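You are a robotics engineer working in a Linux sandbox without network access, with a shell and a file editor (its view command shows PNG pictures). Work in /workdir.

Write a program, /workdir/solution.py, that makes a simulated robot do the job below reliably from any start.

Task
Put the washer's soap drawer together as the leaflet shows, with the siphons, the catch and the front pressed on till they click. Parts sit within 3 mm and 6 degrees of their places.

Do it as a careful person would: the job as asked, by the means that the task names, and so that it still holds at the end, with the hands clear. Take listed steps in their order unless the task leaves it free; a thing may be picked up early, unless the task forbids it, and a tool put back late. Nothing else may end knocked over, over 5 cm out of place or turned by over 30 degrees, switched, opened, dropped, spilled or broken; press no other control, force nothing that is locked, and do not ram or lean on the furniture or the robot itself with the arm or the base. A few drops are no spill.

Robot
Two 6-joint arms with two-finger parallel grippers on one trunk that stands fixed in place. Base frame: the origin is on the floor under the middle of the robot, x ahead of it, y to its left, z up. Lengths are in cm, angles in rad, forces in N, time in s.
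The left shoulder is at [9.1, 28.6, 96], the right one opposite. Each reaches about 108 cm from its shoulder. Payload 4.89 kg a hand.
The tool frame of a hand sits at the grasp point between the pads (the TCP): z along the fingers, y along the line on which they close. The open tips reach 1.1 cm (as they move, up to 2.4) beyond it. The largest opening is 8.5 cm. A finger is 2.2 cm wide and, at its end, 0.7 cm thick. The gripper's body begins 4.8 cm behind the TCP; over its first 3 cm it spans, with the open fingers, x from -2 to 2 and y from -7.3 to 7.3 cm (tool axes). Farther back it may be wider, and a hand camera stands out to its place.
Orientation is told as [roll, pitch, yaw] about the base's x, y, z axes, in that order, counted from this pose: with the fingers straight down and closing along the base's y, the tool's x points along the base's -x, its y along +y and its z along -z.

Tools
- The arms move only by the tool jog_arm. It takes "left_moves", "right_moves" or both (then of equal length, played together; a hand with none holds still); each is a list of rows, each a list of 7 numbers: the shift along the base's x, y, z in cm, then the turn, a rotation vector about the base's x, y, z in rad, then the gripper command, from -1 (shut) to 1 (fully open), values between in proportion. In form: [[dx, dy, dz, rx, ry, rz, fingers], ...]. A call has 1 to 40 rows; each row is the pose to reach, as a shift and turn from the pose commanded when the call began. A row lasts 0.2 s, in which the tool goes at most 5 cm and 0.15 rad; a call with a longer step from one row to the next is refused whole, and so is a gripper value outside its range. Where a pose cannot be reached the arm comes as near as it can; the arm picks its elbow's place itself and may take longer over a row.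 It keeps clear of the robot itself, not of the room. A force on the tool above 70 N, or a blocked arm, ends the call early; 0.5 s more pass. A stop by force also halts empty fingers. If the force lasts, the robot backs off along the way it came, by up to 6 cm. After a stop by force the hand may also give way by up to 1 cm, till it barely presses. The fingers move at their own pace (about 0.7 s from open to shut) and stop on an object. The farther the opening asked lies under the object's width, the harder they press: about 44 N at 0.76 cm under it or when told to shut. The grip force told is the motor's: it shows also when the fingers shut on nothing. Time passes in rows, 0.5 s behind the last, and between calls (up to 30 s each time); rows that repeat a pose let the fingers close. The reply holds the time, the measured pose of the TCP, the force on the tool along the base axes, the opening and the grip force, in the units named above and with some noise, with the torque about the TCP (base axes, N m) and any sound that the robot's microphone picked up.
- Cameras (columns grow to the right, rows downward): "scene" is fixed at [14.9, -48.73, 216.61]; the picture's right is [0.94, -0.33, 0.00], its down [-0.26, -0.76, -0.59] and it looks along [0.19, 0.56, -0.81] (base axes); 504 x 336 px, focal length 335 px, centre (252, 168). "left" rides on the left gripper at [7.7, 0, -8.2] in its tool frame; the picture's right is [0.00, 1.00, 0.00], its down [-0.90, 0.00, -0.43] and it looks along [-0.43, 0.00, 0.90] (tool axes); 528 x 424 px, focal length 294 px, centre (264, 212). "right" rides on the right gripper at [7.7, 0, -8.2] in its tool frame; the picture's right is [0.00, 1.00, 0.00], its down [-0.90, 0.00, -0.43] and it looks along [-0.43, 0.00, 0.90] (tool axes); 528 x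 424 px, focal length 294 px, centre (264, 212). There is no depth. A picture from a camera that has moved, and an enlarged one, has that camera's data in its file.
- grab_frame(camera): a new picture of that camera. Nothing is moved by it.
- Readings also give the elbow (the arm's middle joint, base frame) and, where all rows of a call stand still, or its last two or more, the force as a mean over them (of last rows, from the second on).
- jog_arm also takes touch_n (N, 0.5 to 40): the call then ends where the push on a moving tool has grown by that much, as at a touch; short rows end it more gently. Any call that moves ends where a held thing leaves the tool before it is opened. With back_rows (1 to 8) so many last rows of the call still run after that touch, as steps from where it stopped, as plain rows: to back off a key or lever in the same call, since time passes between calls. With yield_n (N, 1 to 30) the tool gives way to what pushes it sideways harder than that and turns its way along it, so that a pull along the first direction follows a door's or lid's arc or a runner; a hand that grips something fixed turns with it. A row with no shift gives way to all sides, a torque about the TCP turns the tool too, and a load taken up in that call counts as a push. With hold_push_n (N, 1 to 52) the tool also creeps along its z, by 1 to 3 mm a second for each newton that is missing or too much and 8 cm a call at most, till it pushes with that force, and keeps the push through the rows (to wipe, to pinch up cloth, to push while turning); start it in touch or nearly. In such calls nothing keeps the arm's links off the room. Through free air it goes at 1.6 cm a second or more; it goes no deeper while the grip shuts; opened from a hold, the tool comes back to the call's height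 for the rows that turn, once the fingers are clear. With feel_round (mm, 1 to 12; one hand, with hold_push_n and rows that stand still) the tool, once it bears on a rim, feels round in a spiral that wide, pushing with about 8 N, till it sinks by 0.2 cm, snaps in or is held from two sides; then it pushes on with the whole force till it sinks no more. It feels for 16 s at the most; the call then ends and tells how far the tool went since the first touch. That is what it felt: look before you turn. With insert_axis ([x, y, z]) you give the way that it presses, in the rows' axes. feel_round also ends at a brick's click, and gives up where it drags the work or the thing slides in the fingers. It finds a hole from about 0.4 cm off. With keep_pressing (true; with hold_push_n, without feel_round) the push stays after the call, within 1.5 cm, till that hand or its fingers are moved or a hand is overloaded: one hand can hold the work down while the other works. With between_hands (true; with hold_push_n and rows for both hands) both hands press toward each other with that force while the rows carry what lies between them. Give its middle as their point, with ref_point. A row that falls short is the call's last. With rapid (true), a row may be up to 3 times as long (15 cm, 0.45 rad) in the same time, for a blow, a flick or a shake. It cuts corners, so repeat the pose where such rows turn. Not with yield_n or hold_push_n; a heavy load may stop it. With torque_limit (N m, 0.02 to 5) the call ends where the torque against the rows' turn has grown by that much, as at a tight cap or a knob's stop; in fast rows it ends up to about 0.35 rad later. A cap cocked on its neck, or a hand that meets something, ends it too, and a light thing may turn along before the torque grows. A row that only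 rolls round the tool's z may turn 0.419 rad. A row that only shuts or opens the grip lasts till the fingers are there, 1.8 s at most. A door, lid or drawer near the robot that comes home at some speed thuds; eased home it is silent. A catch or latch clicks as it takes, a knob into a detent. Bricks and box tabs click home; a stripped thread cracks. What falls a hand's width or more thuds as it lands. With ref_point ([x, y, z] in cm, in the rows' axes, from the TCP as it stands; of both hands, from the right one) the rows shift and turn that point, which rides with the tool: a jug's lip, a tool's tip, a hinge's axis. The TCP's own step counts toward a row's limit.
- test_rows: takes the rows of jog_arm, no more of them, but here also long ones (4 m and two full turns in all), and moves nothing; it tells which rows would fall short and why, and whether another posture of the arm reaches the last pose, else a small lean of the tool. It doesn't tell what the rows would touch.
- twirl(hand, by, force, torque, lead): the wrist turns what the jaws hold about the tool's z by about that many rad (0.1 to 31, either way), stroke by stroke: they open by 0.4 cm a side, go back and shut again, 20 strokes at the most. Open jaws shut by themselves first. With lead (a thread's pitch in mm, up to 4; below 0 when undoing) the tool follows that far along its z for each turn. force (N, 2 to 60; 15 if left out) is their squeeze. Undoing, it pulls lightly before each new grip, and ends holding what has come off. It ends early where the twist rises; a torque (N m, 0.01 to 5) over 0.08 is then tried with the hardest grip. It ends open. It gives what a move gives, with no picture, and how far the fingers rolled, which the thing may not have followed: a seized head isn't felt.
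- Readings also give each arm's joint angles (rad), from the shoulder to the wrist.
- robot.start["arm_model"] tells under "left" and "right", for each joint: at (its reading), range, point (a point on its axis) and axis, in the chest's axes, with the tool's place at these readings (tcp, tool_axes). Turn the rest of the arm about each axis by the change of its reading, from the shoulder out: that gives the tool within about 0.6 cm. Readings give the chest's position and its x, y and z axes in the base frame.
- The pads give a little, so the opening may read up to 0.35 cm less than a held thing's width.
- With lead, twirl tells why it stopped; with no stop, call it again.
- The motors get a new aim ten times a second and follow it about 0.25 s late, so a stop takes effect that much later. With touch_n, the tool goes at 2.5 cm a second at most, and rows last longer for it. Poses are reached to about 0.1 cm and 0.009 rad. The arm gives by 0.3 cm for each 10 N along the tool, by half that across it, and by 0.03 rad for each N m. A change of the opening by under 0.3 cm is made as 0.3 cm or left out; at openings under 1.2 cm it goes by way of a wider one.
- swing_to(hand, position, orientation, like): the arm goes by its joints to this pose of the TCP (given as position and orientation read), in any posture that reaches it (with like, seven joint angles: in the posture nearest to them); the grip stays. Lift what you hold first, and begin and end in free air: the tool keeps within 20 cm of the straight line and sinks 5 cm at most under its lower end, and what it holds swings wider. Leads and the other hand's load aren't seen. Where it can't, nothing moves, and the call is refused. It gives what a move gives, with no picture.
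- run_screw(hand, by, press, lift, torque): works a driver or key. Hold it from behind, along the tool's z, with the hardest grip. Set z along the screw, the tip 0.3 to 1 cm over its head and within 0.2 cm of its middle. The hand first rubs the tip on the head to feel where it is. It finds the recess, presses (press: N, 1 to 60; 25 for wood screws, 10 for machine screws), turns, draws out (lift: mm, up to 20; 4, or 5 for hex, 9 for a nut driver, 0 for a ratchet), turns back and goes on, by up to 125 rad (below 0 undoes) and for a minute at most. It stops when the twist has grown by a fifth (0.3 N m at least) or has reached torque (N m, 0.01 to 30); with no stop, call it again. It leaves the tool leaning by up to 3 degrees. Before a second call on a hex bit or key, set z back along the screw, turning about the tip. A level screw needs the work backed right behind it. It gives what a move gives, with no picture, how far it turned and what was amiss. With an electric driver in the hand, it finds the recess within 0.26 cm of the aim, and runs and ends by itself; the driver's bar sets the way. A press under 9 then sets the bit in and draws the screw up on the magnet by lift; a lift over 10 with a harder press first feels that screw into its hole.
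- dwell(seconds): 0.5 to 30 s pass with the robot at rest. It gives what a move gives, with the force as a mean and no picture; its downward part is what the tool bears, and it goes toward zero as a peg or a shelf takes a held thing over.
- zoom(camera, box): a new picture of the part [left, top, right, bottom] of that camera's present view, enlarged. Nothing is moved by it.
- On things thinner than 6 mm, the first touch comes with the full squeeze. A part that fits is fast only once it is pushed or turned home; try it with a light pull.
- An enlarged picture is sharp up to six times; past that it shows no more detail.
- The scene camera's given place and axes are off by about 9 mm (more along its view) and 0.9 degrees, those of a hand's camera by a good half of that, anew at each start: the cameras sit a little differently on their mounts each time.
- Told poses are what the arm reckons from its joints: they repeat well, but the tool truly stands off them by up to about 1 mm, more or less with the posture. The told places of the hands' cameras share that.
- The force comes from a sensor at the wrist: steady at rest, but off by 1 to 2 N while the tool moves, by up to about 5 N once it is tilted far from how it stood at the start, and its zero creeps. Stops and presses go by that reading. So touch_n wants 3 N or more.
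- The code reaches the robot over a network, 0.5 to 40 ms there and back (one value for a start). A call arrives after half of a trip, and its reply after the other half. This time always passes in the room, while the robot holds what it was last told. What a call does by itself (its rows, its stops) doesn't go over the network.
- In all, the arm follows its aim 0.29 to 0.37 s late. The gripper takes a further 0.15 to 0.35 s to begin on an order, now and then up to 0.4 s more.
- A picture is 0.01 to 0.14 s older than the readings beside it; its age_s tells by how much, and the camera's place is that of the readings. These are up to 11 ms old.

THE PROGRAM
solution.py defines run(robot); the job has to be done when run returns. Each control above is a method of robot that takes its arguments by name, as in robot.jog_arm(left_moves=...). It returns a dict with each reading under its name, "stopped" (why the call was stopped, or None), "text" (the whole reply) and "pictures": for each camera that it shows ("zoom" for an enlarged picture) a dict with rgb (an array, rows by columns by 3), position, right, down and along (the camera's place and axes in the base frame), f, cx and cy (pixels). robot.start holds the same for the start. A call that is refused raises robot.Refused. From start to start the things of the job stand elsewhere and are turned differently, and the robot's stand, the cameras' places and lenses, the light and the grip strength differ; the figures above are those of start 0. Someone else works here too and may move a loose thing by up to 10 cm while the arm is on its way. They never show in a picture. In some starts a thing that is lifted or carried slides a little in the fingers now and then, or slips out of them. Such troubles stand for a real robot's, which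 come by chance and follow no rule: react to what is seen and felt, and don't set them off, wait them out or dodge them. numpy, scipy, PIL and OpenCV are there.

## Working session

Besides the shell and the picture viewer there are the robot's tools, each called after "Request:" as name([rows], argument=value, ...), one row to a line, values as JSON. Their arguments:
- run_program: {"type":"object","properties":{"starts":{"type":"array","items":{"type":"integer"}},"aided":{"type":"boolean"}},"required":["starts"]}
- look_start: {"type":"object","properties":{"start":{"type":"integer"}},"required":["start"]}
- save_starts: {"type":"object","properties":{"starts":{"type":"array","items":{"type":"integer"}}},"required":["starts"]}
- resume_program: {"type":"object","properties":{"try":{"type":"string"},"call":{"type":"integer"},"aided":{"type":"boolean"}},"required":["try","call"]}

Start 0 reads:
time: 0.0
left_position: [67.29, 42.38, 104.18]
left_orientation: [0.0, 0.0, 0.0]
left_ft_force: [0.0, 0.0, 0.0]
left_torque: [0.0, 0.0, 0.0]
left_grip_width: 8.52
left_grip_force: 0.1
left_joint angles: [-0.227, 0.276, 0.0, 1.513, 1.789, 1.571, -0.227]
left_elbow: [17.4, 43.9, 136.89]
right_position: [53.23, -17.48, 106.45]
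right_orientation: [0.0, 0.0, 0.0]
right_ft_force: [0.0, 0.0, 0.0]
right_torque: [0.0, 0.0, 0.0]
right_grip_width: 8.52
right_grip_force: 0.0
right_joint angles: [0.223, 0.073, 0.0, 1.696, 1.77, 1.571, 0.223]
right_elbow: [8.8, -40.6, 138.41]
chest position: [-0.01, 0.01, 95.99]
chest axes: [[1.0, 0.0, 0.0], [0.0, 1.0, 0.0], [0.0, 0.0, 1.0]]
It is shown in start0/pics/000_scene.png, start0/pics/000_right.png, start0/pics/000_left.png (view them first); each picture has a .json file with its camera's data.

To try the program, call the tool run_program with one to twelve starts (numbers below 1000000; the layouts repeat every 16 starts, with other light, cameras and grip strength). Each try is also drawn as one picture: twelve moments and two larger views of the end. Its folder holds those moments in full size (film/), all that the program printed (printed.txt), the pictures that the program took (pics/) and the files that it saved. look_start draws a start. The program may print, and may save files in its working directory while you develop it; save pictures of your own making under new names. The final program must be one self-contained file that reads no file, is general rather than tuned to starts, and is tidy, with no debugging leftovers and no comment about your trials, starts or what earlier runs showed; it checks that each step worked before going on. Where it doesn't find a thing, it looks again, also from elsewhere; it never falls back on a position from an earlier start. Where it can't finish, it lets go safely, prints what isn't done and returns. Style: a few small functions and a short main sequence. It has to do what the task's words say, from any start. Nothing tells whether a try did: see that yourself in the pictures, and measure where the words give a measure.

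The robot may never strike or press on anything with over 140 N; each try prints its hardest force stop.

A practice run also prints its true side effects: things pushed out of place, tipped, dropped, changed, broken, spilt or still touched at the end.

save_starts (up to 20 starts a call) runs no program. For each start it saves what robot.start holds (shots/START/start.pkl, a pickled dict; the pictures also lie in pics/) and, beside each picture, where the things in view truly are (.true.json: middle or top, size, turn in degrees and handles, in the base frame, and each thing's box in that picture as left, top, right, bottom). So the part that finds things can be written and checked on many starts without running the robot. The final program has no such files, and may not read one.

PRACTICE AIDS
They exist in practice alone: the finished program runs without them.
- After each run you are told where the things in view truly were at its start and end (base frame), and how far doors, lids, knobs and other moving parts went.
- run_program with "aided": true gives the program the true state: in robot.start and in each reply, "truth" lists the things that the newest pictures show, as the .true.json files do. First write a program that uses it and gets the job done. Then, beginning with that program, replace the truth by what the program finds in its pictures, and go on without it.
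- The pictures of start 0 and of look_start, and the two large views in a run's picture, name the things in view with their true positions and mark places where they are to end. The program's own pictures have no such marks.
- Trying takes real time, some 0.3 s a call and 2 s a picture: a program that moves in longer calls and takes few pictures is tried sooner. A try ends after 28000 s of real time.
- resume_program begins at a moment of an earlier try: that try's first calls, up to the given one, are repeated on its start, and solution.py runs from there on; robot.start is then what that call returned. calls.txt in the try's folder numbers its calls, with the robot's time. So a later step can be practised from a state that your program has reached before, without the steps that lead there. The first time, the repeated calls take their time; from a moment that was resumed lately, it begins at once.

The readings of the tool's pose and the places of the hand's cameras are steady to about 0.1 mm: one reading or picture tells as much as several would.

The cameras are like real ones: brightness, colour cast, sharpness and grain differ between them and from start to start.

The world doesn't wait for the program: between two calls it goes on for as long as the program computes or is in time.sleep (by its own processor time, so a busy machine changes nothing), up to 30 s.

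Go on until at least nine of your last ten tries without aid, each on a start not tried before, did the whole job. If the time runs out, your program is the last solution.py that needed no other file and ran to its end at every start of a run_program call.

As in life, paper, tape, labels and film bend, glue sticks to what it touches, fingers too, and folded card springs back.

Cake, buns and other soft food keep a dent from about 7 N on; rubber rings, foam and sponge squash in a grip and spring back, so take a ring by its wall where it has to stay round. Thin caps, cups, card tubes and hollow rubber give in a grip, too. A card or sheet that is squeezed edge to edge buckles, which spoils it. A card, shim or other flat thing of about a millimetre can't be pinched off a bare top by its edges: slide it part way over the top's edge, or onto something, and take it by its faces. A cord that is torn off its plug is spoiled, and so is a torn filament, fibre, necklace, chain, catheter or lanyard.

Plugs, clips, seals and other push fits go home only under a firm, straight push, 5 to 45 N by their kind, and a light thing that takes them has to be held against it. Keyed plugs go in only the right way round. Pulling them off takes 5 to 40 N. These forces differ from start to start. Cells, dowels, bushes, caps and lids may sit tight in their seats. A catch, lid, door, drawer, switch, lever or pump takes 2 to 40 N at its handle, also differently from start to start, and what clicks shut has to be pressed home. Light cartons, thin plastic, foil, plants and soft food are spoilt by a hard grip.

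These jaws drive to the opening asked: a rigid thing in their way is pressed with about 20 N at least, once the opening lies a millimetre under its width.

```bash
cd /workdir; ls -laR . | head -50; cat start0/pics/*.json; nproc; free -g; python3 -V; pip list 2>/dev/null
```

```text
.:
total 16
drwxr-xr-x  4 agent agent 4096 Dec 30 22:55 .
drwxr-xr-x 22 root  root  4096 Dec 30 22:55 ..
drwxr-xr-x  2 agent agent 4096 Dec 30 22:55 pics
drwxr-xr-x  3 agent agent 4096 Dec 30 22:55 start0

./pics:
total 8
drwxr-xr-x 2 agent agent 4096 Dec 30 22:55 .
drwxr-xr-x 4 agent agent 4096 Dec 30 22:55 ..

./start0:
total 12
drwxr-xr-x 3 agent agent 4096 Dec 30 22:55 .
drwxr-xr-x 4 agent agent 4096 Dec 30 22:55 ..
drwxr-xr-x 2 agent agent 4096 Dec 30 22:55 pics

./start0/pics:
total 1124
drwxr-xr-x 2 agent agent   4096 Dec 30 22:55 .
drwxr-xr-x 3 agent agent   4096 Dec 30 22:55 ..
-rw-r--r-- 1 agent agent    195 Jan  1  1970 000_left.json
-rw-r--r-- 1 agent agent 361921 Jan  1  1970 000_left.png
-rw-r--r-- 1 agent agent    194 Jan  1  1970 000_right.json
-rw-r--r-- 1 agent agent 441047 Jan  1  1970 000_right.png
-rw-r--r-- 1 agent agent    193 Jan  1  1970 000_scene.json
-rw-r--r-- 1 agent agent 320226 Jan  1  1970 000_scene.png
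{"position": [59.66, 42.45, 112.38], "right": [-0.0003, 1.0, -0.0005], "down": [0.9027, 0.0005, 0.4302], "along": [0.4302, -0.0002, -0.9027], "f": 293.9, "cx": 264.0, "cy": 212.0, "age_s": 0.112}{"position": [45.49, -17.48, 114.56], "right": [0.0005, 1.0, 0.0005], "down": [0.9024, -0.0006, 0.4307], "along": [0.4307, 0.0002, -0.9024], "f": 293.9, "cx": 264.0, "cy": 212.0, "age_s": 0.106}{"position": [14.9, -48.73, 216.61], "right": [0.945, -0.327, 0.0], "down": [-0.264, -0.7631, -0.5899], "along": [0.1929, 0.5574, -0.8075], "f": 335.3, "cx": 252.0, "cy": 168.0, "age_s": 0.086}2
               total        used        free      shared  buff/cache   available
Mem:               3           0           3           0           0           3
Swap:              0           0           0
Python 3.13.15
```

View /workdir/start0/pics/000_scene.png

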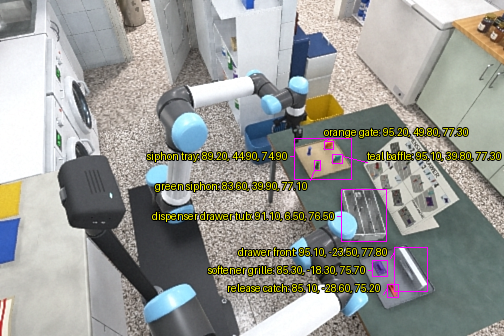

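View /workdir/start0/pics/000_right.png

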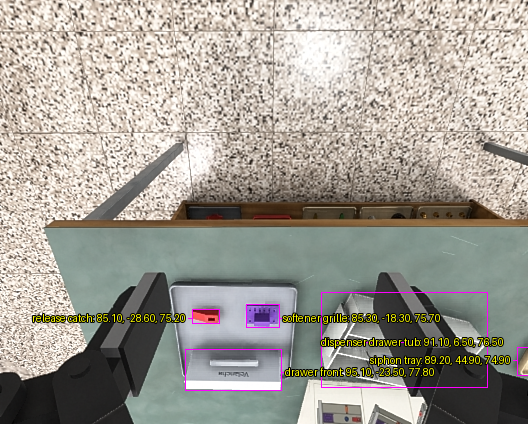

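View /workdir/start0/pics/000_left.png

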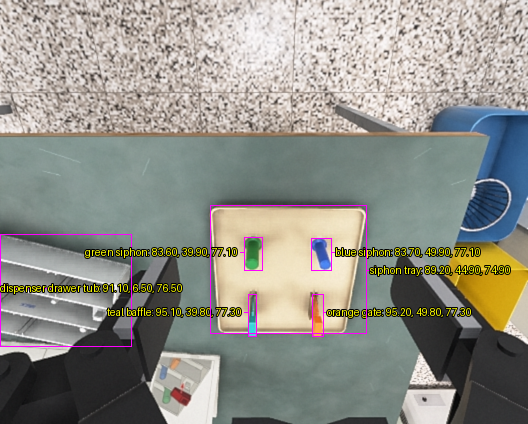

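Request:
save_starts(starts=[0,1,2,3,4,5,6,7,8,9,10,11,12,13,14,15])

```text
shots/0: start.pkl, pics/000_scene.true.json, pics/000_right.true.json, pics/000_left.true.json
shots/1: start.pkl, pics/000_scene.true.json, pics/000_right.true.json, pics/000_left.true.json
shots/2: start.pkl, pics/000_scene.true.json, pics/000_right.true.json, pics/000_left.true.json
shots/3: start.pkl, pics/000_scene.true.json, pics/000_right.true.json, pics/000_left.true.json
shots/4: start.pkl, pics/000_scene.true.json, pics/000_right.true.json, pics/000_left.true.json
shots/5: start.pkl, pics/000_scene.true.json, pics/000_right.true.json, pics/000_left.true.json
shots/6: start.pkl, pics/000_scene.true.json, pics/000_right.true.json, pics/000_left.true.json
shots/7: start.pkl, pics/000_scene.true.json, pics/000_right.true.json, pics/000_left.true.json
shots/8: start.pkl, pics/000_scene.true.json, pics/000_right.true.json, pics/000_left.true.json
shots/9: start.pkl, pics/000_scene.true.json, pics/000_right.true.json, pics/000_left.true.json
shots/10: start.pkl, pics/000_scene.true.json, pics/000_right.true.json, pics/000_left.true.json
shots/11: start.pkl, pics/000_scene.true.json, pics/000_right.true.json, pics/000_left.true.json
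shots/12: start.pkl, pics/000_scene.true.json, pics/000_right.true.json, pics/000_left.true.json
shots/13: start.pkl, pics/000_scene.true.json, pics/000_right.true.json, pics/000_left.true.json
shots/14: start.pkl, pics/000_scene.true.json, pics/000_right.true.json, pics/000_left.true.json
shots/15: start.pkl, pics/000_scene.true.json, pics/000_right.true.json, pics/000_left.true.json
```

```bash
cd /workdir; python3 -c "
import numpy, scipy, PIL, cv2
print(numpy.__version__, scipy.__version__, PIL.__version__, cv2.__version__)
"; python3 -c "import matplotlib; print(matplotlib.__version__)"; which gcc g++ cc; ls /usr/share/fonts -R | head
```

```text
2.3.5 1.16.1 12.3.0 4.12.0Traceback (most recent call last):
  File "<string>", line 1, in <module>
    import matplotlib; print(matplotlib.__version__)
    ^^^^^^^^^^^^^^^^^
ModuleNotFoundError: No module named 'matplotlib'
which: no gcc in (/usr/local/sbin:/usr/local/bin:/usr/sbin:/usr/bin:/sbin:/bin)
which: no g++ in (/usr/local/sbin:/usr/local/bin:/usr/sbin:/usr/bin:/sbin:/bin)
which: no cc in (/usr/local/sbin:/usr/local/bin:/usr/sbin:/usr/bin:/sbin:/bin)
ls: cannot access '/usr/share/fonts': No such file or directory
```

```bash
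cd /workdir; ls shots/0 shots/0/pics; cat shots/0/pics/000_scene.true.json; echo; cat shots/0/pics/000_left.true.json; echo; python3 -c "
import pickle
d=pickle.load(open('shots/0/start.pkl','rb'))
for k,v in d.items():
    if k=='pictures':
        for c,p in v.items(): print(c,{a:(b if a!='rgb' else b.shape) for a,b in p.items()})
    else: print(k,':',v)
"
```

```text
shots/0:
pics
start.pkl

shots/0/pics:
000_left.json
000_left.png
000_left.true.json
000_right.json
000_right.png
000_right.true.json
000_scene.json
000_scene.png
000_scene.true.json
{"time_s": 0.0, "things": [{"name": "dispenser drawer tub", "centre": [91.1, 6.5, 76.5], "size": [24.8, 14.7, 5.1], "yaw": -107.0, "tilt": 0, "foot_top_z": [74.0, 79.1], "box": [341, 189, 386, 241]}, {"name": "orange gate", "centre": [95.2, 49.8, 77.3], "size": [1.2, 4.4, 5.8], "yaw": -91.0, "tilt": 0, "foot_top_z": [74.4, 80.2], "box": [324, 141, 333, 149]}, {"name": "teal baffle", "centre": [95.1, 39.8, 77.3], "size": [1.2, 4.4, 5.8], "yaw": -91.0, "tilt": 0, "foot_top_z": [74.4, 80.2], "box": [332, 154, 342, 163]}, {"name": "softener grille", "centre": [85.3, -18.3, 75.7], "size": [5.9, 4.4, 2.6], "yaw": -91.0, "tilt": 0, "foot_top_z": [74.4, 77.0], "box": [372, 260, 387, 276]}, {"name": "blue siphon", "centre": [83.7, 49.9, 77.1], "size": [2.4, 2.4, 5.4], "yaw": -91.0, "tilt": 0, "foot_top_z": [74.4, 79.8]}, {"name": "green siphon", "centre": [83.6, 39.9, 77.1], "size": [2.7, 2.7, 5.4], "yaw": -91.0, "tilt": 0, "foot_top_z": [74.4, 79.8], "box": [314, 160, 320, 170]}, {"name": "release catch", "centre": [85.1, -28.6, 75.2], "size": [4.8, 1.9, 1.6], "yaw": -91.0, "tilt": 0, "foot_top_z": [74.4, 76.0], "box": [387, 284, 398, 297]}, {"name": "drawer front", "centre": [95.1, -23.5, 77.8], "size": [3.1, 17.0, 6.8], "yaw": 179.0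, "tilt": 0, "foot_top_z": [74.4, 81.2], "box": [394, 247, 427, 291]}, {"name": "siphon tray", "centre": [89.2, 44.9, 74.9], "size": [22.0, 24.0, 1.8], "yaw": -91.0, "tilt": 0, "foot_top_z": [74.0, 75.8], "box": [294, 138, 351, 179]}]}
{"time_s": 0.0, "things": [{"name": "dispenser drawer tub", "centre": [91.1, 6.5, 76.5], "size": [24.8, 14.7, 5.1], "yaw": -107.0, "tilt": 0, "foot_top_z": [74.0, 79.1], "box": [0, 234, 131, 346]}, {"name": "orange gate", "centre": [95.2, 49.8, 77.3], "size": [1.2, 4.4, 5.8], "yaw": -91.0, "tilt": 0, "foot_top_z": [74.4, 80.2], "box": [312, 294, 323, 336]}, {"name": "teal baffle", "centre": [95.1, 39.8, 77.3], "size": [1.2, 4.4, 5.8], "yaw": -91.0, "tilt": 0, "foot_top_z": [74.4, 80.2], "box": [248, 294, 256, 336]}, {"name": "softener grille", "centre": [85.3, -18.3, 75.7], "size": [5.9, 4.4, 2.6], "yaw": -91.0, "tilt": 0, "foot_top_z": [74.4, 77.0]}, {"name": "blue siphon", "centre": [83.7, 49.9, 77.1], "size": [2.4, 2.4, 5.4], "yaw": -91.0, "tilt": 0, "foot_top_z": [74.4, 79.8], "box": [311, 238, 331, 270]}, {"name": "green siphon", "centre": [83.6, 39.9, 77.1], "size": [2.7, 2.7, 5.4], "yaw": -91.0, "tilt": 0, "foot_top_z": [74.4, 79.8], "box": [244, 237, 262, 270]}, {"name": "release catch", "centre": [85.1, -28.6, 75.2], "size": [4.8, 1.9, 1.6], "yaw": -91.0, "tilt": 0, "foot_top_z": [74.4, 76.0]}, {"name": "drawer front", "centre": [95.1, -23.5, 77.8], "size": [3.1, 17.0, 6.8], "yaw": 179.0, "tilt": 0, "foot_top_z": [74.4, 81.2]}, {"name": "siphon tray", "centre": [89.2, 44.9, 74.9], "size": [22.0, 24.0, 1.8], "yaw": -91.0, "tilt": 0, "foot_top_z": [74.0, 75.8], "box": [210, 205, 366, 333]}]}
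stopped : None
text : time: 0.0
left_position: [67.29, 42.38, 104.18]
left_orientation: [0.0, 0.0, 0.0]
left_ft_force: [0.0, 0.0, 0.0]
left_torque: [0.0, 0.0, 0.0]
left_grip_width: 8.52
left_grip_force: 0.1
left_joint angles: [-0.227, 0.276, 0.0, 1.513, 1.789, 1.571, -0.227]
left_elbow: [17.4, 43.9, 136.89]
right_position: [53.23, -17.48, 106.45]
right_orientation: [0.0, 0.0, 0.0]
right_ft_force: [0.0, 0.0, 0.0]
right_torque: [0.0, 0.0, 0.0]
right_grip_width: 8.52
right_grip_force: 0.0
right_joint angles: [0.223, 0.073, 0.0, 1.696, 1.77, 1.571, 0.223]
right_elbow: [8.8, -40.6, 138.41]
chest position: [-0.01, 0.01, 95.99]
chest axes: [[1.0, 0.0, 0.0], [0.0, 1.0, 0.0], [0.0, 0.0, 1.0]]
time : 0.0
left_position : [67.29, 42.38, 104.18]
left_orientation : [0.0, 0.0, 0.0]
left_ft_force : [0.0, 0.0, 0.0]
left_torque : [0.0, 0.0, 0.0]
left_grip_width : 8.52
left_grip_force : 0.1
left_joint angles : [-0.227, 0.276, 0.0, 1.513, 1.789, 1.571, -0.227]
left_elbow : [17.4, 43.9, 136.89]
right_position : [53.23, -17.48, 106.45]
right_orientation : [0.0, 0.0, 0.0]
right_ft_force : [0.0, 0.0, 0.0]
right_torque : [0.0, 0.0, 0.0]
right_grip_width : 8.52
right_grip_force : 0.0
right_joint angles : [0.223, 0.073, 0.0, 1.696, 1.77, 1.571, 0.223]
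right_elbow : [8.8, -40.6, 138.41]
chest position : [-0.01, 0.01, 95.99]
chest axes : [[1.0, 0.0, 0.0], [0.0, 1.0, 0.0], [0.0, 0.0, 1.0]]
scene {'position': array([ 14.9 , -48.73, 216.61]), 'right': array([ 0.945, -0.327,  0.   ]), 'down': array([-0.264 , -0.7631, -0.5899]), 'along': array([ 0.1929,  0.5574, -0.8075]), 'f': 335.3, 'cx': 252.0, 'cy': 168.0, 'age_s': 0.086, 'rgb': (336, 504, 3)}
right {'position': array([ 45.49, -17.48, 114.56]), 'right': array([5.e-04, 1.e+00, 5.e-04]), 'down': array([ 9.024e-01, -6.000e-04,  4.307e-01]), 'along': array([ 4.307e-01,  2.000e-04, -9.024e-01]), 'f': 293.9, 'cx': 264.0, 'cy': 212.0, 'age_s': 0.106, 'rgb': (424, 528, 3)}
left {'position': array([ 59.66,  42.45, 112.38]), 'right': array([-3.e-04,  1.e+00, -5.e-04]), 'down': array([9.027e-01, 5.000e-04, 4.302e-01]), 'along': array([ 4.302e-01, -2.000e-04, -9.027e-01]), 'f': 293.9, 'cx': 264.0, 'cy': 212.0, 'age_s': 0.112, 'rgb': (424, 528, 3)}
arm_model : {'left': {'at': [-0.22672, 0.27524, 0.0, 1.5139, 1.78844, 1.5708, -0.22619], 'range': [[-2.96706, 2.96706], [-1.65806, 1.95477], [0.0, 0.0], [0.03491, 2.86234], [-1.15192, 4.76475], [-2.96706, 2.96706], [-3.05433, 3.05433]], 'point': [[6.0, 42.0, 0.0], [9.1, 28.55, 0.0], [9.1, 28.55, 0.0], [17.42, 43.92, 40.9], [54.7, 52.52, 32.4], [57.56, 40.14, 32.4], [67.3, 42.39, 22.4]], 'axis': [[0.0, 0.0, -1.0], [-0.2248, 0.9744, 0.0], [0.0, 0.0, 0.0], [-0.2248, 0.9744, 0.0], [0.2248, -0.9744, 0.0], [0.9744, 0.2248, -0.0009], [0.0008, 0.0003, 1.0]], 'slides': [False, False, False, False, False, False, False], 'tcp': [67.28, 42.39, 8.19], 'tool_axes': [[-1.0, -0.0005, 0.0008], [-0.0005, 1.0, -0.0003], [-0.0008, -0.0003, -1.0]]}, 'right': {'at': [0.2241, 0.07261, 0.0, 1.69716, 1.76959, 1.57045, 0.22393], 'range': [[-2.96706, 2.96706], [-1.65806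, 1.95477], [0.0, 0.0], [0.03491, 2.86234], [-1.15192, 4.76475], [-2.96706, 2.96706], [-3.05433, 3.05433]], 'point': [[6.0, -42.0, 0.0], [2.93, -28.55, 0.0], [2.93, -28.55, 0.0], [8.85, -40.63, 42.39], [46.31, -32.09, 34.64], [43.49, -19.71, 34.64], [53.24, -17.49, 24.64]], 'axis': [[0.0, 0.0, 1.0], [-0.2222, 0.975, 0.0], [0.0, 0.0, 0.0], [-0.2222, 0.975, 0.0], [0.2222, -0.975, 0.0], [-0.975, -0.2222, 0.0], [-0.0001, 0.0004, -1.0]], 'slides': [False, False, False, False, False, False, False], 'tcp': [53.24, -17.48, 10.44], 'tool_axes': [[-1.0, -0.0002, 0.0001], [-0.0002, 1.0, 0.0004], [-0.0001, 0.0004, -1.0]]}}
```

```bash
cd /workdir; python3 -c "
import pickle, json
for s in range(16):
    d=pickle.load(open(f'shots/{s}/start.pkl','rb'))
    t=json.load(open(f'shots/{s}/pics/000_scene.true.json'))
    print('---',s,d['left_position'],d['left_orientation'],d['right_position'],d['right_orientation'],d['chest position'], d['pictures']['left']['f'], d['pictures']['scene']['position'])
    for th in t['things']: print('   ',th['name'].ljust(22),th['centre'],th['size'],th['yaw'],th['tilt'],th['foot_top_z'], [k for k in th if k not in ('name','centre','size','yaw','tilt','foot_top_z','box')])
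"
python3 -c "
from PIL import Image
W=Image.new('RGB',(504*4,336*4))
for s in range(16):
    W.paste(Image.open(f'/workdir/shots/{s}/pics/000_scene.png'),(504*(s%4),336*(s//4)))
W.save('/tmp/m.png')
"
```

```text
--- 0 [67.29, 42.38, 104.18] [0.0, 0.0, 0.0] [53.23, -17.48, 106.45] [0.0, 0.0, 0.0] [-0.01, 0.01, 95.99] 293.9 [ 14.9  -48.73 216.61]
    dispenser drawer tub   [91.1, 6.5, 76.5] [24.8, 14.7, 5.1] -107.0 0 [74.0, 79.1] []
    orange gate            [95.2, 49.8, 77.3] [1.2, 4.4, 5.8] -91.0 0 [74.4, 80.2] []
    teal baffle            [95.1, 39.8, 77.3] [1.2, 4.4, 5.8] -91.0 0 [74.4, 80.2] []
    softener grille        [85.3, -18.3, 75.7] [5.9, 4.4, 2.6] -91.0 0 [74.4, 77.0] []
    blue siphon            [83.7, 49.9, 77.1] [2.4, 2.4, 5.4] -91.0 0 [74.4, 79.8] []
    green siphon           [83.6, 39.9, 77.1] [2.7, 2.7, 5.4] -91.0 0 [74.4, 79.8] []
    release catch          [85.1, -28.6, 75.2] [4.8, 1.9, 1.6] -91.0 0 [74.4, 76.0] []
    drawer front           [95.1, -23.5, 77.8] [3.1, 17.0, 6.8] 179.0 0 [74.4, 81.2] []
    siphon tray            [89.2, 44.9, 74.9] [22.0, 24.0, 1.8] -91.0 0 [74.0, 75.8] []
--- 1 [58.34, 23.31, 108.96] [0.0, 0.0, 0.0] [58.4, -21.77, 106.19] [0.0, -0.002, 0.0] [-0.01, 0.0, 96.0] 293.9 [  16.34 -111.23  142.26]
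    dispenser drawer tub   [80.1, -8.5, 76.5] [24.8, 14.7, 5.1] -83.0 0 [74.0, 79.1] []
    orange gate            [80.3, 28.0, 77.3] [1.2, 4.4, 5.8] -117.0 0 [74.4, 80.2] []
    teal baffle            [75.7, 19.1, 77.3] [1.2, 4.4, 5.8] -117.0 0 [74.4, 80.2] []
    softener grille        [68.7, -36.1, 75.7] [5.9, 4.4, 2.6] -88.0 0 [74.4, 77.0] []
    blue siphon            [70.0, 33.2, 77.1] [2.4, 2.4, 5.4] -117.0 0 [74.4, 79.8] []
    green siphon           [65.5, 24.3, 77.1] [2.7, 2.7, 5.4] -117.0 0 [74.4, 79.8] []
    release catch          [69.1, -46.3, 75.2] [4.8, 1.9, 1.6] -88.0 0 [74.4, 76.0] []
    drawer front           [78.8, -40.7, 77.8] [3.1, 17.0, 6.8] -178.0 0 [74.4, 81.2] []
    siphon tray            [72.6, 26.2, 74.9] [22.0, 24.0, 1.8] -117.0 0 [74.0, 75.8] []
    drawer front tray      [73.9, -40.9, 74.7] [22.0, 24.0, 1.4] -88.0 0 [74.0, 75.4] []
--- 2 [57.93, 38.96, 99.65] [0.0, 0.002, 0.0] [69.38, -20.87, 100.28] [0.0, 0.0, 0.0] [0.02, -0.01, 96.01] 293.9 [ -17.95 -112.82  114.91]
    dispenser drawer tub   [78.4, 4.2, 76.5] [24.8, 14.7, 5.1] -86.0 0 [74.0, 79.1] []
    orange gate            [77.9, 38.5, 77.3] [1.2, 4.4, 5.8] -97.0 0 [74.4, 80.2] []
    teal baffle            [76.7, 28.6, 77.3] [1.2, 4.4, 5.8] -97.0 0 [74.4, 80.2] []
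    softener grille        [67.7, -27.7, 75.7] [5.9, 4.4, 2.6] -67.0 0 [74.4, 77.0] []
    blue siphon            [66.4, 39.8, 77.1] [2.4, 2.4, 5.4] -97.0 0 [74.4, 79.8] []
    green siphon           [65.3, 29.9, 77.1] [2.7, 2.7, 5.4] -97.0 0 [74.4, 79.8] []
    release catch          [71.7, -37.2, 75.2] [4.8, 1.9, 1.6] -67.0 0 [74.4, 76.0] []
    drawer front           [78.8, -28.5, 77.8] [3.1, 17.0, 6.8] -157.0 0 [74.4, 81.2] []
    drawer front tray      [74.2, -30.4, 74.7] [22.0, 24.0, 1.4] -67.0 0 [74.0, 75.4] []
    siphon tray            [71.3, 34.2, 74.9] [22.0, 24.0, 1.8] -97.0 0 [74.0, 75.8] []
--- 3 [58.58, 32.17, 102.9] [0.0, 0.0, 0.0] [54.57, -12.83, 105.01] [0.0, 0.0, 0.0] [0.0, -0.0, 95.98] 293.9 [-13.94 -42.13 226.54]
    dispenser drawer tub   [76.4, 0.1, 76.5] [24.8, 14.7, 5.1] -71.0 0 [74.0, 79.1] []
    orange gate            [74.0, 41.6, 77.3] [1.2, 4.4, 5.8] -65.0 0 [74.4, 80.2] []
    teal baffle            [78.1, 32.5, 77.3] [1.2, 4.4, 5.8] -65.0 0 [74.4, 80.2] []
    softener grille        [70.2, -23.9, 75.7] [5.9, 4.4, 2.6] -89.0 0 [74.4, 77.0] []
    blue siphon            [63.5, 36.8, 77.1] [2.4, 2.4, 5.4] -65.0 0 [74.4, 79.8] []
    green siphon           [67.7, 27.7, 77.1] [2.7, 2.7, 5.4] -65.0 0 [74.4, 79.8] []
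    release catch          [70.4, -34.2, 75.2] [4.8, 1.9, 1.6] -89.0 0 [74.4, 76.0] []
    drawer front           [80.3, -28.7, 77.8] [3.1, 17.0, 6.8] -179.0 0 [74.4, 81.2] []
    siphon tray            [70.6, 34.6, 74.9] [22.0, 24.0, 1.8] -65.0 0 [74.0, 75.8] []
    drawer front tray      [75.3, -28.8, 74.7] [22.0, 24.0, 1.4] -89.0 0 [74.0, 75.4] []
--- 4 [63.29, 24.49, 108.83] [0.0, 0.0, 0.0] [66.13, -32.96, 105.21] [-0.002, 0.0, 0.002] [-0.0, -0.01, 96.0] 293.9 [ -29.77 -126.83  138.31]
    dispenser drawer tub   [74.1, -8.4, 76.5] [24.8, 14.7, 5.1] -87.0 0 [74.0, 79.1] []
    orange gate            [73.5, 25.7, 77.3] [1.2, 4.4, 5.8] -77.0 0 [74.4, 80.2] []
    teal baffle            [75.7, 15.9, 77.3] [1.2, 4.4, 5.8] -77.0 0 [74.4, 80.2] []
    softener grille        [64.3, -42.3, 75.7] [5.9, 4.4, 2.6] -97.0 0 [74.4, 77.0] []
    blue siphon            [62.3, 23.1, 77.1] [2.4, 2.4, 5.4] -77.0 0 [74.4, 79.8] []
    green siphon           [64.5, 13.4, 77.1] [2.7, 2.7, 5.4] -77.0 0 [74.4, 79.8] []
    release catch          [63.0, -52.5, 75.2] [4.8, 1.9, 1.6] -97.0 0 [74.4, 76.0] []
    drawer front           [73.6, -48.5, 77.8] [3.1, 17.0, 6.8] 173.0 0 [74.4, 81.2] []
    drawer front tray      [68.7, -47.9, 74.7] [22.0, 24.0, 1.4] -97.0 0 [74.0, 75.4] []
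    siphon tray            [68.7, 19.5, 74.9] [22.0, 24.0, 1.8] -77.0 0 [74.0, 75.8] []
--- 5 [70.45, 34.4, 102.0] [0.0, 0.0, 0.0] [54.72, -12.05, 108.24] [0.002, 0.0, 0.0] [0.01, 0.02, 96.0] 293.9 [ 40.13 -78.07 178.23]
    dispenser drawer tub   [89.9, 3.5, 76.5] [24.8, 14.7, 5.1] -71.0 0 [74.0, 79.1] []
    orange gate            [87.8, 39.1, 77.3] [1.2, 4.4, 5.8] -97.0 0 [74.4, 80.2] []
    teal baffle            [86.6, 29.2, 77.3] [1.2, 4.4, 5.8] -97.0 0 [74.4, 80.2] []
    softener grille        [80.2, -23.2, 75.7] [5.9, 4.4, 2.6] -93.0 0 [74.4, 77.0] []
    blue siphon            [76.4, 40.5, 77.1] [2.4, 2.4, 5.4] -97.0 0 [74.4, 79.8] []
    green siphon           [75.2, 30.5, 77.1] [2.7, 2.7, 5.4] -97.0 0 [74.4, 79.8] []
    release catch          [79.7, -33.4, 75.2] [4.8, 1.9, 1.6] -93.0 0 [74.4, 76.0] []
    drawer front           [89.9, -28.7, 77.8] [3.1, 17.0, 6.8] 177.0 0 [74.4, 81.2] []
    siphon tray            [81.3, 34.8, 74.9] [22.0, 24.0, 1.8] -97.0 0 [74.0, 75.8] []
--- 6 [62.12, 42.0, 102.75] [0.0, 0.004, -0.003] [54.2, -14.26, 101.74] [-0.002, -0.002, 0.0] [-0.0, -0.01, 96.0] 293.9 [ 39.27 -36.43 219.53]
    dispenser drawer tub   [77.8, 1.0, 76.5] [24.8, 14.7, 5.1] -106.0 0 [74.0, 79.1] []
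    orange gate            [81.6, 39.0, 77.3] [1.2, 4.4, 5.8] -123.0 0 [74.4, 80.2] []
    teal baffle            [76.1, 30.6, 77.3] [1.2, 4.4, 5.8] -123.0 0 [74.4, 80.2] []
    softener grille        [70.3, -22.5, 75.7] [5.9, 4.4, 2.6] -98.0 0 [74.4, 77.0] []
    blue siphon            [72.0, 45.3, 77.1] [2.4, 2.4, 5.4] -123.0 0 [74.4, 79.8] []
    green siphon           [66.5, 36.9, 77.1] [2.7, 2.7, 5.4] -123.0 0 [74.4, 79.8] []
    release catch          [68.9, -32.7, 75.2] [4.8, 1.9, 1.6] -98.0 0 [74.4, 76.0] []
    drawer front           [79.5, -28.8, 77.8] [3.1, 17.0, 6.8] 172.0 0 [74.4, 81.2] []
    siphon tray            [73.8, 38.1, 74.9] [22.0, 24.0, 1.8] -123.0 0 [74.0, 75.8] []
    drawer front tray      [74.6, -28.1, 74.7] [22.0, 24.0, 1.4] -98.0 0 [74.0, 75.4] []
--- 7 [52.73, 18.98, 108.05] [0.0, 0.0, 0.0] [53.63, -16.52, 99.67] [0.002, -0.004, -0.001] [-0.0, 0.0, 96.01] 293.9 [  8.35 -68.4  210.73]
    dispenser drawer tub   [85.8, -4.1, 76.5] [24.8, 14.7, 5.1] -94.0 0 [74.0, 79.1] []
    orange gate            [88.4, 35.0, 77.3] [1.2, 4.4, 5.8] -75.0 0 [74.4, 80.2] []
    teal baffle            [91.0, 25.3, 77.3] [1.2, 4.4, 5.8] -75.0 0 [74.4, 80.2] []
    softener grille        [79.4, -36.3, 75.7] [5.9, 4.4, 2.6] -80.0 0 [74.4, 77.0] []
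    blue siphon            [77.3, 32.0, 77.1] [2.4, 2.4, 5.4] -75.0 0 [74.4, 79.8] []
    green siphon           [79.9, 22.4, 77.1] [2.7, 2.7, 5.4] -75.0 0 [74.4, 79.8] []
    release catch          [81.1, -46.5, 75.2] [4.8, 1.9, 1.6] -80.0 0 [74.4, 76.0] []
    drawer front           [90.0, -39.5, 77.8] [3.1, 17.0, 6.8] -170.0 0 [74.4, 81.2] []
--- 8 [51.72, 30.84, 104.85] [0.0, -0.002, 0.0] [58.44, -12.37, 107.47] [0.0, 0.0, 0.0] [-0.01, 0.02, 95.99] 293.9 [ -18.69 -120.86  182.6 ]
    dispenser drawer tub   [80.1, 3.5, 76.5] [24.8, 14.7, 5.1] -76.0 0 [74.0, 79.1] []
    orange gate            [82.9, 37.7, 77.3] [1.2, 4.4, 5.8] -111.0 0 [74.4, 80.2] []
    teal baffle            [79.4, 28.4, 77.3] [1.2, 4.4, 5.8] -111.0 0 [74.4, 80.2] []
    softener grille        [68.6, -24.0, 75.7] [5.9, 4.4, 2.6] -90.0 0 [74.4, 77.0] []
    blue siphon            [72.1, 41.8, 77.1] [2.4, 2.4, 5.4] -111.0 0 [74.4, 79.8] []
    green siphon           [68.6, 32.4, 77.1] [2.7, 2.7, 5.4] -111.0 0 [74.4, 79.8] []
    release catch          [68.5, -34.3, 75.2] [4.8, 1.9, 1.6] -90.0 0 [74.4, 76.0] []
    drawer front           [78.5, -29.0, 77.8] [3.1, 17.0, 6.8] 180.0 0 [74.4, 81.2] []
    siphon tray            [75.5, 35.1, 74.9] [22.0, 24.0, 1.8] -111.0 0 [74.0, 75.8] []
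    drawer front tray      [73.5, -29.0, 74.7] [22.0, 24.0, 1.4] -90.0 0 [74.0, 75.4] []
--- 9 [57.48, 31.19, 106.36] [0.0, 0.0, 0.0] [51.94, -21.04, 102.52] [0.002, 0.0, 0.0] [-0.01, 0.01, 96.0] 293.9 [ 50.37 -78.59 165.02]
    dispenser drawer tub   [84.1, 3.4, 76.5] [24.8, 14.7, 5.1] -101.0 0 [74.0, 79.1] []
    orange gate            [82.9, 40.6, 77.3] [1.2, 4.4, 5.8] -77.0 0 [74.4, 80.2] []
    teal baffle            [85.2, 30.9, 77.3] [1.2, 4.4, 5.8] -77.0 0 [74.4, 80.2] []
    softener grille        [73.4, -22.2, 75.7] [5.9, 4.4, 2.6] -91.0 0 [74.4, 77.0] []
    blue siphon            [71.7, 38.0, 77.1] [2.4, 2.4, 5.4] -77.0 0 [74.4, 79.8] []
    green siphon           [74.0, 28.2, 77.1] [2.7, 2.7, 5.4] -77.0 0 [74.4, 79.8] []
    release catch          [73.2, -32.5, 75.2] [4.8, 1.9, 1.6] -91.0 0 [74.4, 76.0] []
    drawer front           [83.2, -27.4, 77.8] [3.1, 17.0, 6.8] 179.0 0 [74.4, 81.2] []
    siphon tray            [78.2, 34.4, 74.9] [22.0, 24.0, 1.8] -77.0 0 [74.0, 75.8] []
    drawer front tray      [78.3, -27.3, 74.7] [22.0, 24.0, 1.4] -91.0 0 [74.0, 75.4] []
--- 10 [62.46, 40.77, 101.62] [0.001, 0.0, 0.0] [58.02, -13.76, 106.9] [0.0, 0.0, 0.0] [0.01, 0.0, 96.0] 293.9 [  -5.31 -107.48  124.35]
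    dispenser drawer tub   [74.0, 1.6, 76.5] [24.8, 14.7, 5.1] -103.0 0 [74.0, 79.1] []
    orange gate            [73.0, 40.3, 77.3] [1.2, 4.4, 5.8] -116.0 0 [74.4, 80.2] []
    teal baffle            [68.6, 31.3, 77.3] [1.2, 4.4, 5.8] -116.0 0 [74.4, 80.2] []
    softener grille        [64.7, -23.3, 75.7] [5.9, 4.4, 2.6] -99.0 0 [74.4, 77.0] []
    blue siphon            [62.7, 45.4, 77.1] [2.4, 2.4, 5.4] -116.0 0 [74.4, 79.8] []
    green siphon           [58.2, 36.4, 77.1] [2.7, 2.7, 5.4] -116.0 0 [74.4, 79.8] []
    release catch          [63.0, -33.4, 75.2] [4.8, 1.9, 1.6] -99.0 0 [74.4, 76.0] []
    drawer front           [73.7, -29.8, 77.8] [3.1, 17.0, 6.8] 171.0 0 [74.4, 81.2] []
    siphon tray            [65.4, 38.5, 74.9] [22.0, 24.0, 1.8] -116.0 0 [74.0, 75.8] []
    drawer front tray      [68.8, -29.0, 74.7] [22.0, 24.0, 1.4] -99.0 0 [74.0, 75.4] []
--- 11 [69.12, 26.01, 104.56] [0.0, 0.0, 0.0] [62.56, -24.53, 107.89] [0.0, 0.0, 0.0] [0.0, -0.01, 96.01] 293.9 [   2.67 -126.58  122.97]
    dispenser drawer tub   [77.6, -9.1, 76.5] [24.8, 14.7, 5.1] -104.0 0 [74.0, 79.1] []
    orange gate            [80.3, 28.8, 77.3] [1.2, 4.4, 5.8] -98.0 0 [74.4, 80.2] []
    teal baffle            [78.9, 18.9, 77.3] [1.2, 4.4, 5.8] -98.0 0 [74.4, 80.2] []
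    softener grille        [69.1, -41.6, 75.7] [5.9, 4.4, 2.6] -87.0 0 [74.4, 77.0] []
    blue siphon            [68.9, 30.4, 77.1] [2.4, 2.4, 5.4] -98.0 0 [74.4, 79.8] []
    green siphon           [67.5, 20.5, 77.1] [2.7, 2.7, 5.4] -98.0 0 [74.4, 79.8] []
    release catch          [69.7, -51.9, 75.2] [4.8, 1.9, 1.6] -87.0 0 [74.4, 76.0] []
    drawer front           [79.3, -46.0, 77.8] [3.1, 17.0, 6.8] -177.0 0 [74.4, 81.2] []
    siphon tray            [73.6, 24.7, 74.9] [22.0, 24.0, 1.8] -98.0 0 [74.0, 75.8] []
    drawer front tray      [74.3, -46.3, 74.7] [22.0, 24.0, 1.4] -87.0 0 [74.0, 75.4] []
--- 12 [51.6, 21.92, 104.73] [0.0, 0.0, 0.0] [53.06, -28.85, 99.1] [0.0, -0.002, 0.0] [0.0, 0.02, 96.0] 293.9 [   4.17 -103.47  225.33]
    dispenser drawer tub   [75.2, -6.8, 76.5] [24.8, 14.7, 5.1] -101.0 0 [74.0, 79.1] []
    orange gate            [80.8, 34.2, 77.3] [1.2, 4.4, 5.8] -100.0 0 [74.4, 80.2] []
    teal baffle            [79.0, 24.3, 77.3] [1.2, 4.4, 5.8] -100.0 0 [74.4, 80.2] []
    softener grille        [68.6, -37.5, 75.7] [5.9, 4.4, 2.6] -73.0 0 [74.4, 77.0] []
    blue siphon            [69.4, 36.2, 77.1] [2.4, 2.4, 5.4] -100.0 0 [74.4, 79.8] []
    green siphon           [67.7, 26.4, 77.1] [2.7, 2.7, 5.4] -100.0 0 [74.4, 79.8] []
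    release catch          [71.6, -47.3, 75.2] [4.8, 1.9, 1.6] -73.0 0 [74.4, 76.0] []
    drawer front           [79.6, -39.4, 77.8] [3.1, 17.0, 6.8] -163.0 0 [74.4, 81.2] []
    drawer front tray      [74.9, -40.8, 74.7] [22.0, 24.0, 1.4] -73.0 0 [74.0, 75.4] []
    siphon tray            [74.0, 30.3, 74.9] [22.0, 24.0, 1.8] -100.0 0 [74.0, 75.8] []
--- 13 [51.67, 35.91, 103.25] [0.0, 0.0, 0.0] [54.3, -13.89, 109.36] [0.0, 0.0, 0.0] [0.0, -0.0, 96.01] 293.9 [ -31.15 -171.24  169.81]
    dispenser drawer tub   [73.5, 4.0, 76.5] [24.8, 14.7, 5.1] -109.0 0 [74.0, 79.1] []
    orange gate            [77.4, 43.7, 77.3] [1.2, 4.4, 5.8] -107.0 0 [74.4, 80.2] []
    teal baffle            [74.4, 34.1, 77.3] [1.2, 4.4, 5.8] -107.0 0 [74.4, 80.2] []
    softener grille        [65.1, -22.6, 75.7] [5.9, 4.4, 2.6] -94.0 0 [74.4, 77.0] []
    blue siphon            [66.4, 47.1, 77.1] [2.4, 2.4, 5.4] -107.0 0 [74.4, 79.8] []
    green siphon           [63.5, 37.5, 77.1] [2.7, 2.7, 5.4] -107.0 0 [74.4, 79.8] []
    release catch          [64.4, -32.9, 75.2] [4.8, 1.9, 1.6] -94.0 0 [74.4, 76.0] []
    drawer front           [74.7, -28.3, 77.8] [3.1, 17.0, 6.8] 176.0 0 [74.4, 81.2] []
    siphon tray            [70.2, 40.7, 74.9] [22.0, 24.0, 1.8] -107.0 0 [74.0, 75.8] []
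    drawer front tray      [69.8, -27.9, 74.7] [22.0, 24.0, 1.4] -94.0 0 [74.0, 75.4] []
--- 14 [60.98, 34.97, 107.87] [0.0, 0.0, 0.0] [60.34, -16.47, 103.09] [0.002, 0.0, 0.0] [0.0, 0.02, 96.0] 293.9 [ 35.24 -49.49 219.43]
    dispenser drawer tub   [88.3, -0.8, 76.5] [24.8, 14.7, 5.1] -88.0 0 [74.0, 79.1] []
    orange gate            [93.1, 35.9, 77.3] [1.2, 4.4, 5.8] -97.0 0 [74.4, 80.2] []
    teal baffle            [91.8, 26.0, 77.3] [1.2, 4.4, 5.8] -97.0 0 [74.4, 80.2] []
    softener grille        [82.5, -28.3, 75.7] [5.9, 4.4, 2.6] -103.0 0 [74.4, 77.0] []
    blue siphon            [81.7, 37.4, 77.1] [2.4, 2.4, 5.4] -97.0 0 [74.4, 79.8] []
    green siphon           [80.4, 27.5, 77.1] [2.7, 2.7, 5.4] -97.0 0 [74.4, 79.8] []
    release catch          [80.3, -38.3, 75.2] [4.8, 1.9, 1.6] -103.0 0 [74.4, 76.0] []
    drawer front           [91.1, -35.4, 77.8] [3.1, 17.0, 6.8] 167.0 0 [74.4, 81.2] []
    siphon tray            [86.5, 31.7, 74.9] [22.0, 24.0, 1.8] -97.0 0 [74.0, 75.8] []
    drawer front tray      [86.3, -34.3, 74.7] [22.0, 24.0, 1.4] -103.0 0 [74.0, 75.4] []
--- 15 [56.57, 29.24, 108.45] [0.0, -0.002, 0.0] [50.37, -24.6, 108.66] [0.0, 0.0, 0.0] [0.0, 0.01, 96.0] 293.9 [ 29.82 -36.26 227.19]
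    dispenser drawer tub   [84.5, -3.5, 76.5] [24.8, 14.7, 5.1] -105.0 0 [74.0, 79.1] []
    orange gate            [83.9, 39.5, 77.3] [1.2, 4.4, 5.8] -72.0 0 [74.4, 80.2] []
    teal baffle            [87.0, 30.0, 77.3] [1.2, 4.4, 5.8] -72.0 0 [74.4, 80.2] []
    softener grille        [73.5, -32.0, 75.7] [5.9, 4.4, 2.6] -66.0 0 [74.4, 77.0] []
    blue siphon            [72.9, 35.9, 77.1] [2.4, 2.4, 5.4] -72.0 0 [74.4, 79.8] []
    green siphon           [76.1, 26.4, 77.1] [2.7, 2.7, 5.4] -72.0 0 [74.4, 79.8] []
    release catch          [77.7, -41.4, 75.2] [4.8, 1.9, 1.6] -66.0 0 [74.4, 76.0] []
    drawer front           [84.6, -32.5, 77.8] [3.1, 17.0, 6.8] -156.0 0 [74.4, 81.2] []
    siphon tray            [79.7, 32.9, 74.9] [22.0, 24.0, 1.8] -72.0 0 [74.0, 75.8] []
```

View /tmp/m.png

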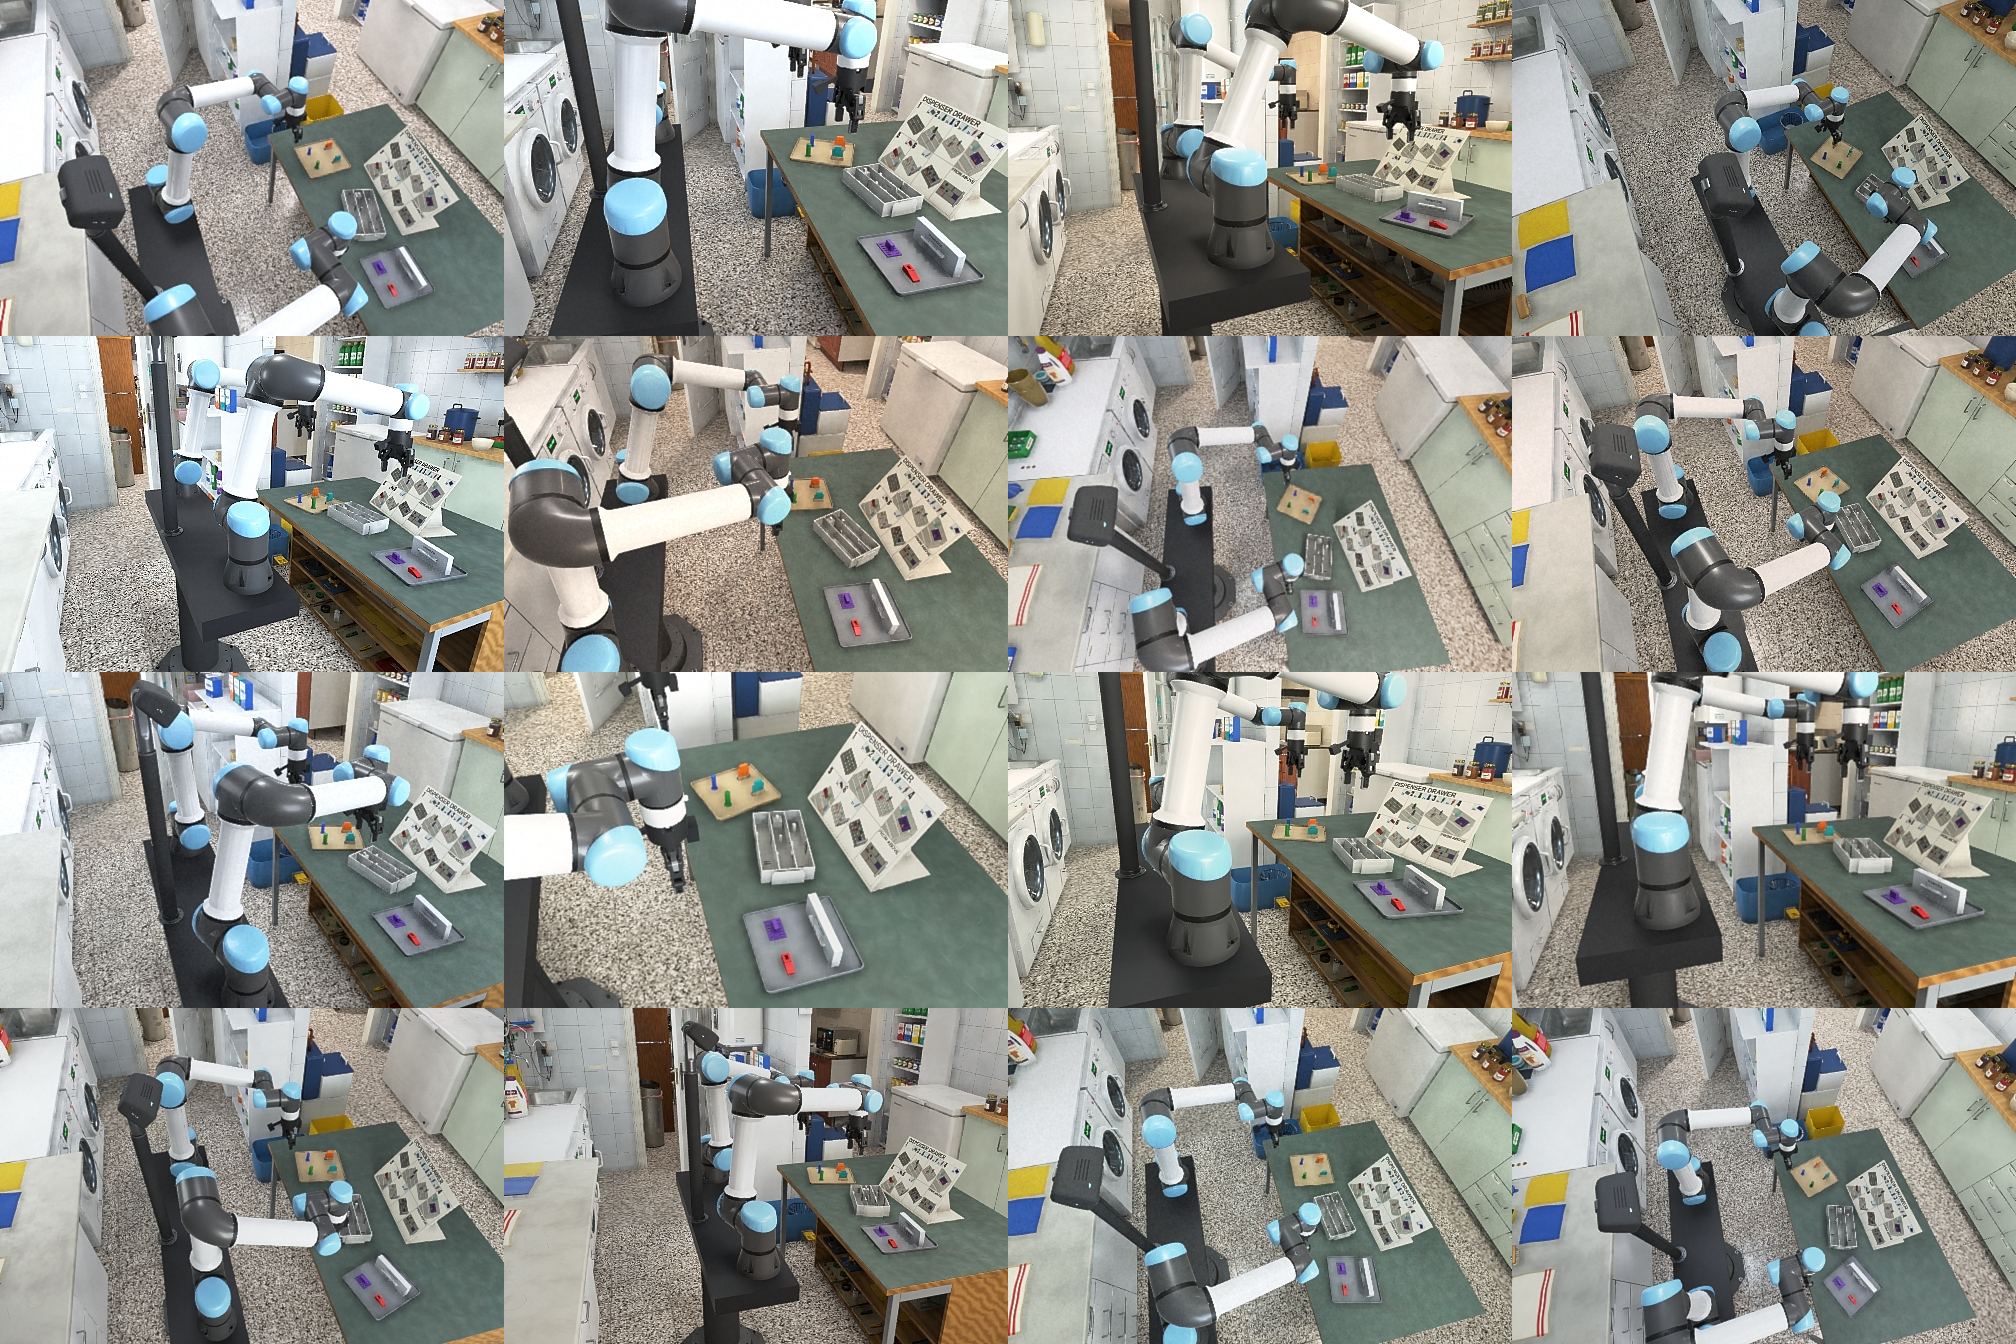

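```bash
mkdir -p /workdir/dev; cd /workdir; cat > dev/base.py <<'EOF'
import numpy as np, cv2, pickle, os, sys
from scipy.spatial.transform import Rotation as Rot
DOWN = np.diag([-1.0, 1.0, -1.0])
def rpy(r,p,y): return Rot.from_euler('xyz',[r,p,y]).as_matrix()
class Arm:
    def __init__(s, robot, side):
        s.robot, s.side = robot, side
        st = robot.start
        s.p = np.array(st[side+'_position'], float)
        s.R = rpy(*st[side+'_orientation'])
        s.g = 1.0
        s.last = st
    def rows(s, p, R, g, step=4.0, turn=0.13, n=None):
        d = np.array(p, float)-s.p
        rv = Rot.from_matrix(R@s.R.T).as_rotvec()
        n = n or max(1,int(np.ceil(max(np.linalg.norm(d)/step, np.linalg.norm(rv)/turn))))
        return [[*map(float,d*k/n), *map(float,rv*k/n), float(g)] for k in range(1,n+1)]
    def move(s, p=None, R=None, g=None, step=4.0, turn=0.13, **kw):
        p = s.p if p is None else np.array(p,float); R = s.R if R is None else R; g = s.g if g is None else g
        rows = s.rows(p,R,g,step,turn)
        r = s.robot.jog_arm(**{s.side+'_moves':rows}, **kw)
        s.p, s.R, s.g, s.last = p, R, g, r
        if r['stopped']:
            s.p = np.array(r[s.side+'_position'],float); s.R = rpy(*r[s.side+'_orientation'])
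        return r
    def look_at(s, target, dist, yaw=0, pitch=0, roll=0):
        R = rpy(roll,pitch,0); R = rpy(0,0,yaw)@R
        T = R@DOWN
        along = T@np.array([-0.43,0,0.903])
        cam = np.array(target)-dist*along
        return s.move(cam - T@np.array([7.7,0,-8.2]), R)
def truth(r,name):
    for t in r['truth']:
        if t['name']==name: return t
EOF
cat dev/base.py > solution.py; cat >> solution.py <<'EOF'
def run(robot):
    print(os.getcwd(), os.listdir('.'), os.path.exists('/workdir/dev'))
    print(robot.start['truth'])
    L, Rt = Arm(robot,'left'), Arm(robot,'right')
    tub = np.array(truth(robot.start,'dispenser drawer tub')['centre'])
    r = Rt.move([tub[0]-8, tub[1], 108], rpy(0,-0.6,0))
    print(r['text'], r.keys(), r['pictures'].keys())
    r = robot.grab_frame(camera='right'); print(r['text'])
    r = robot.zoom(camera='right', box=[132,50,396,262]); print(r['text'], {k:(v if k!='rgb' else v.shape) for k,v in r['pictures']['zoom'].items()})
    r = robot.zoom(camera='scene', box=[370,80,504,230])
    r = Rt.look_at(tub, 25, pitch=0.43)
    r = robot.grab_frame(camera='right')
EOF
```

```text
(no output)
```

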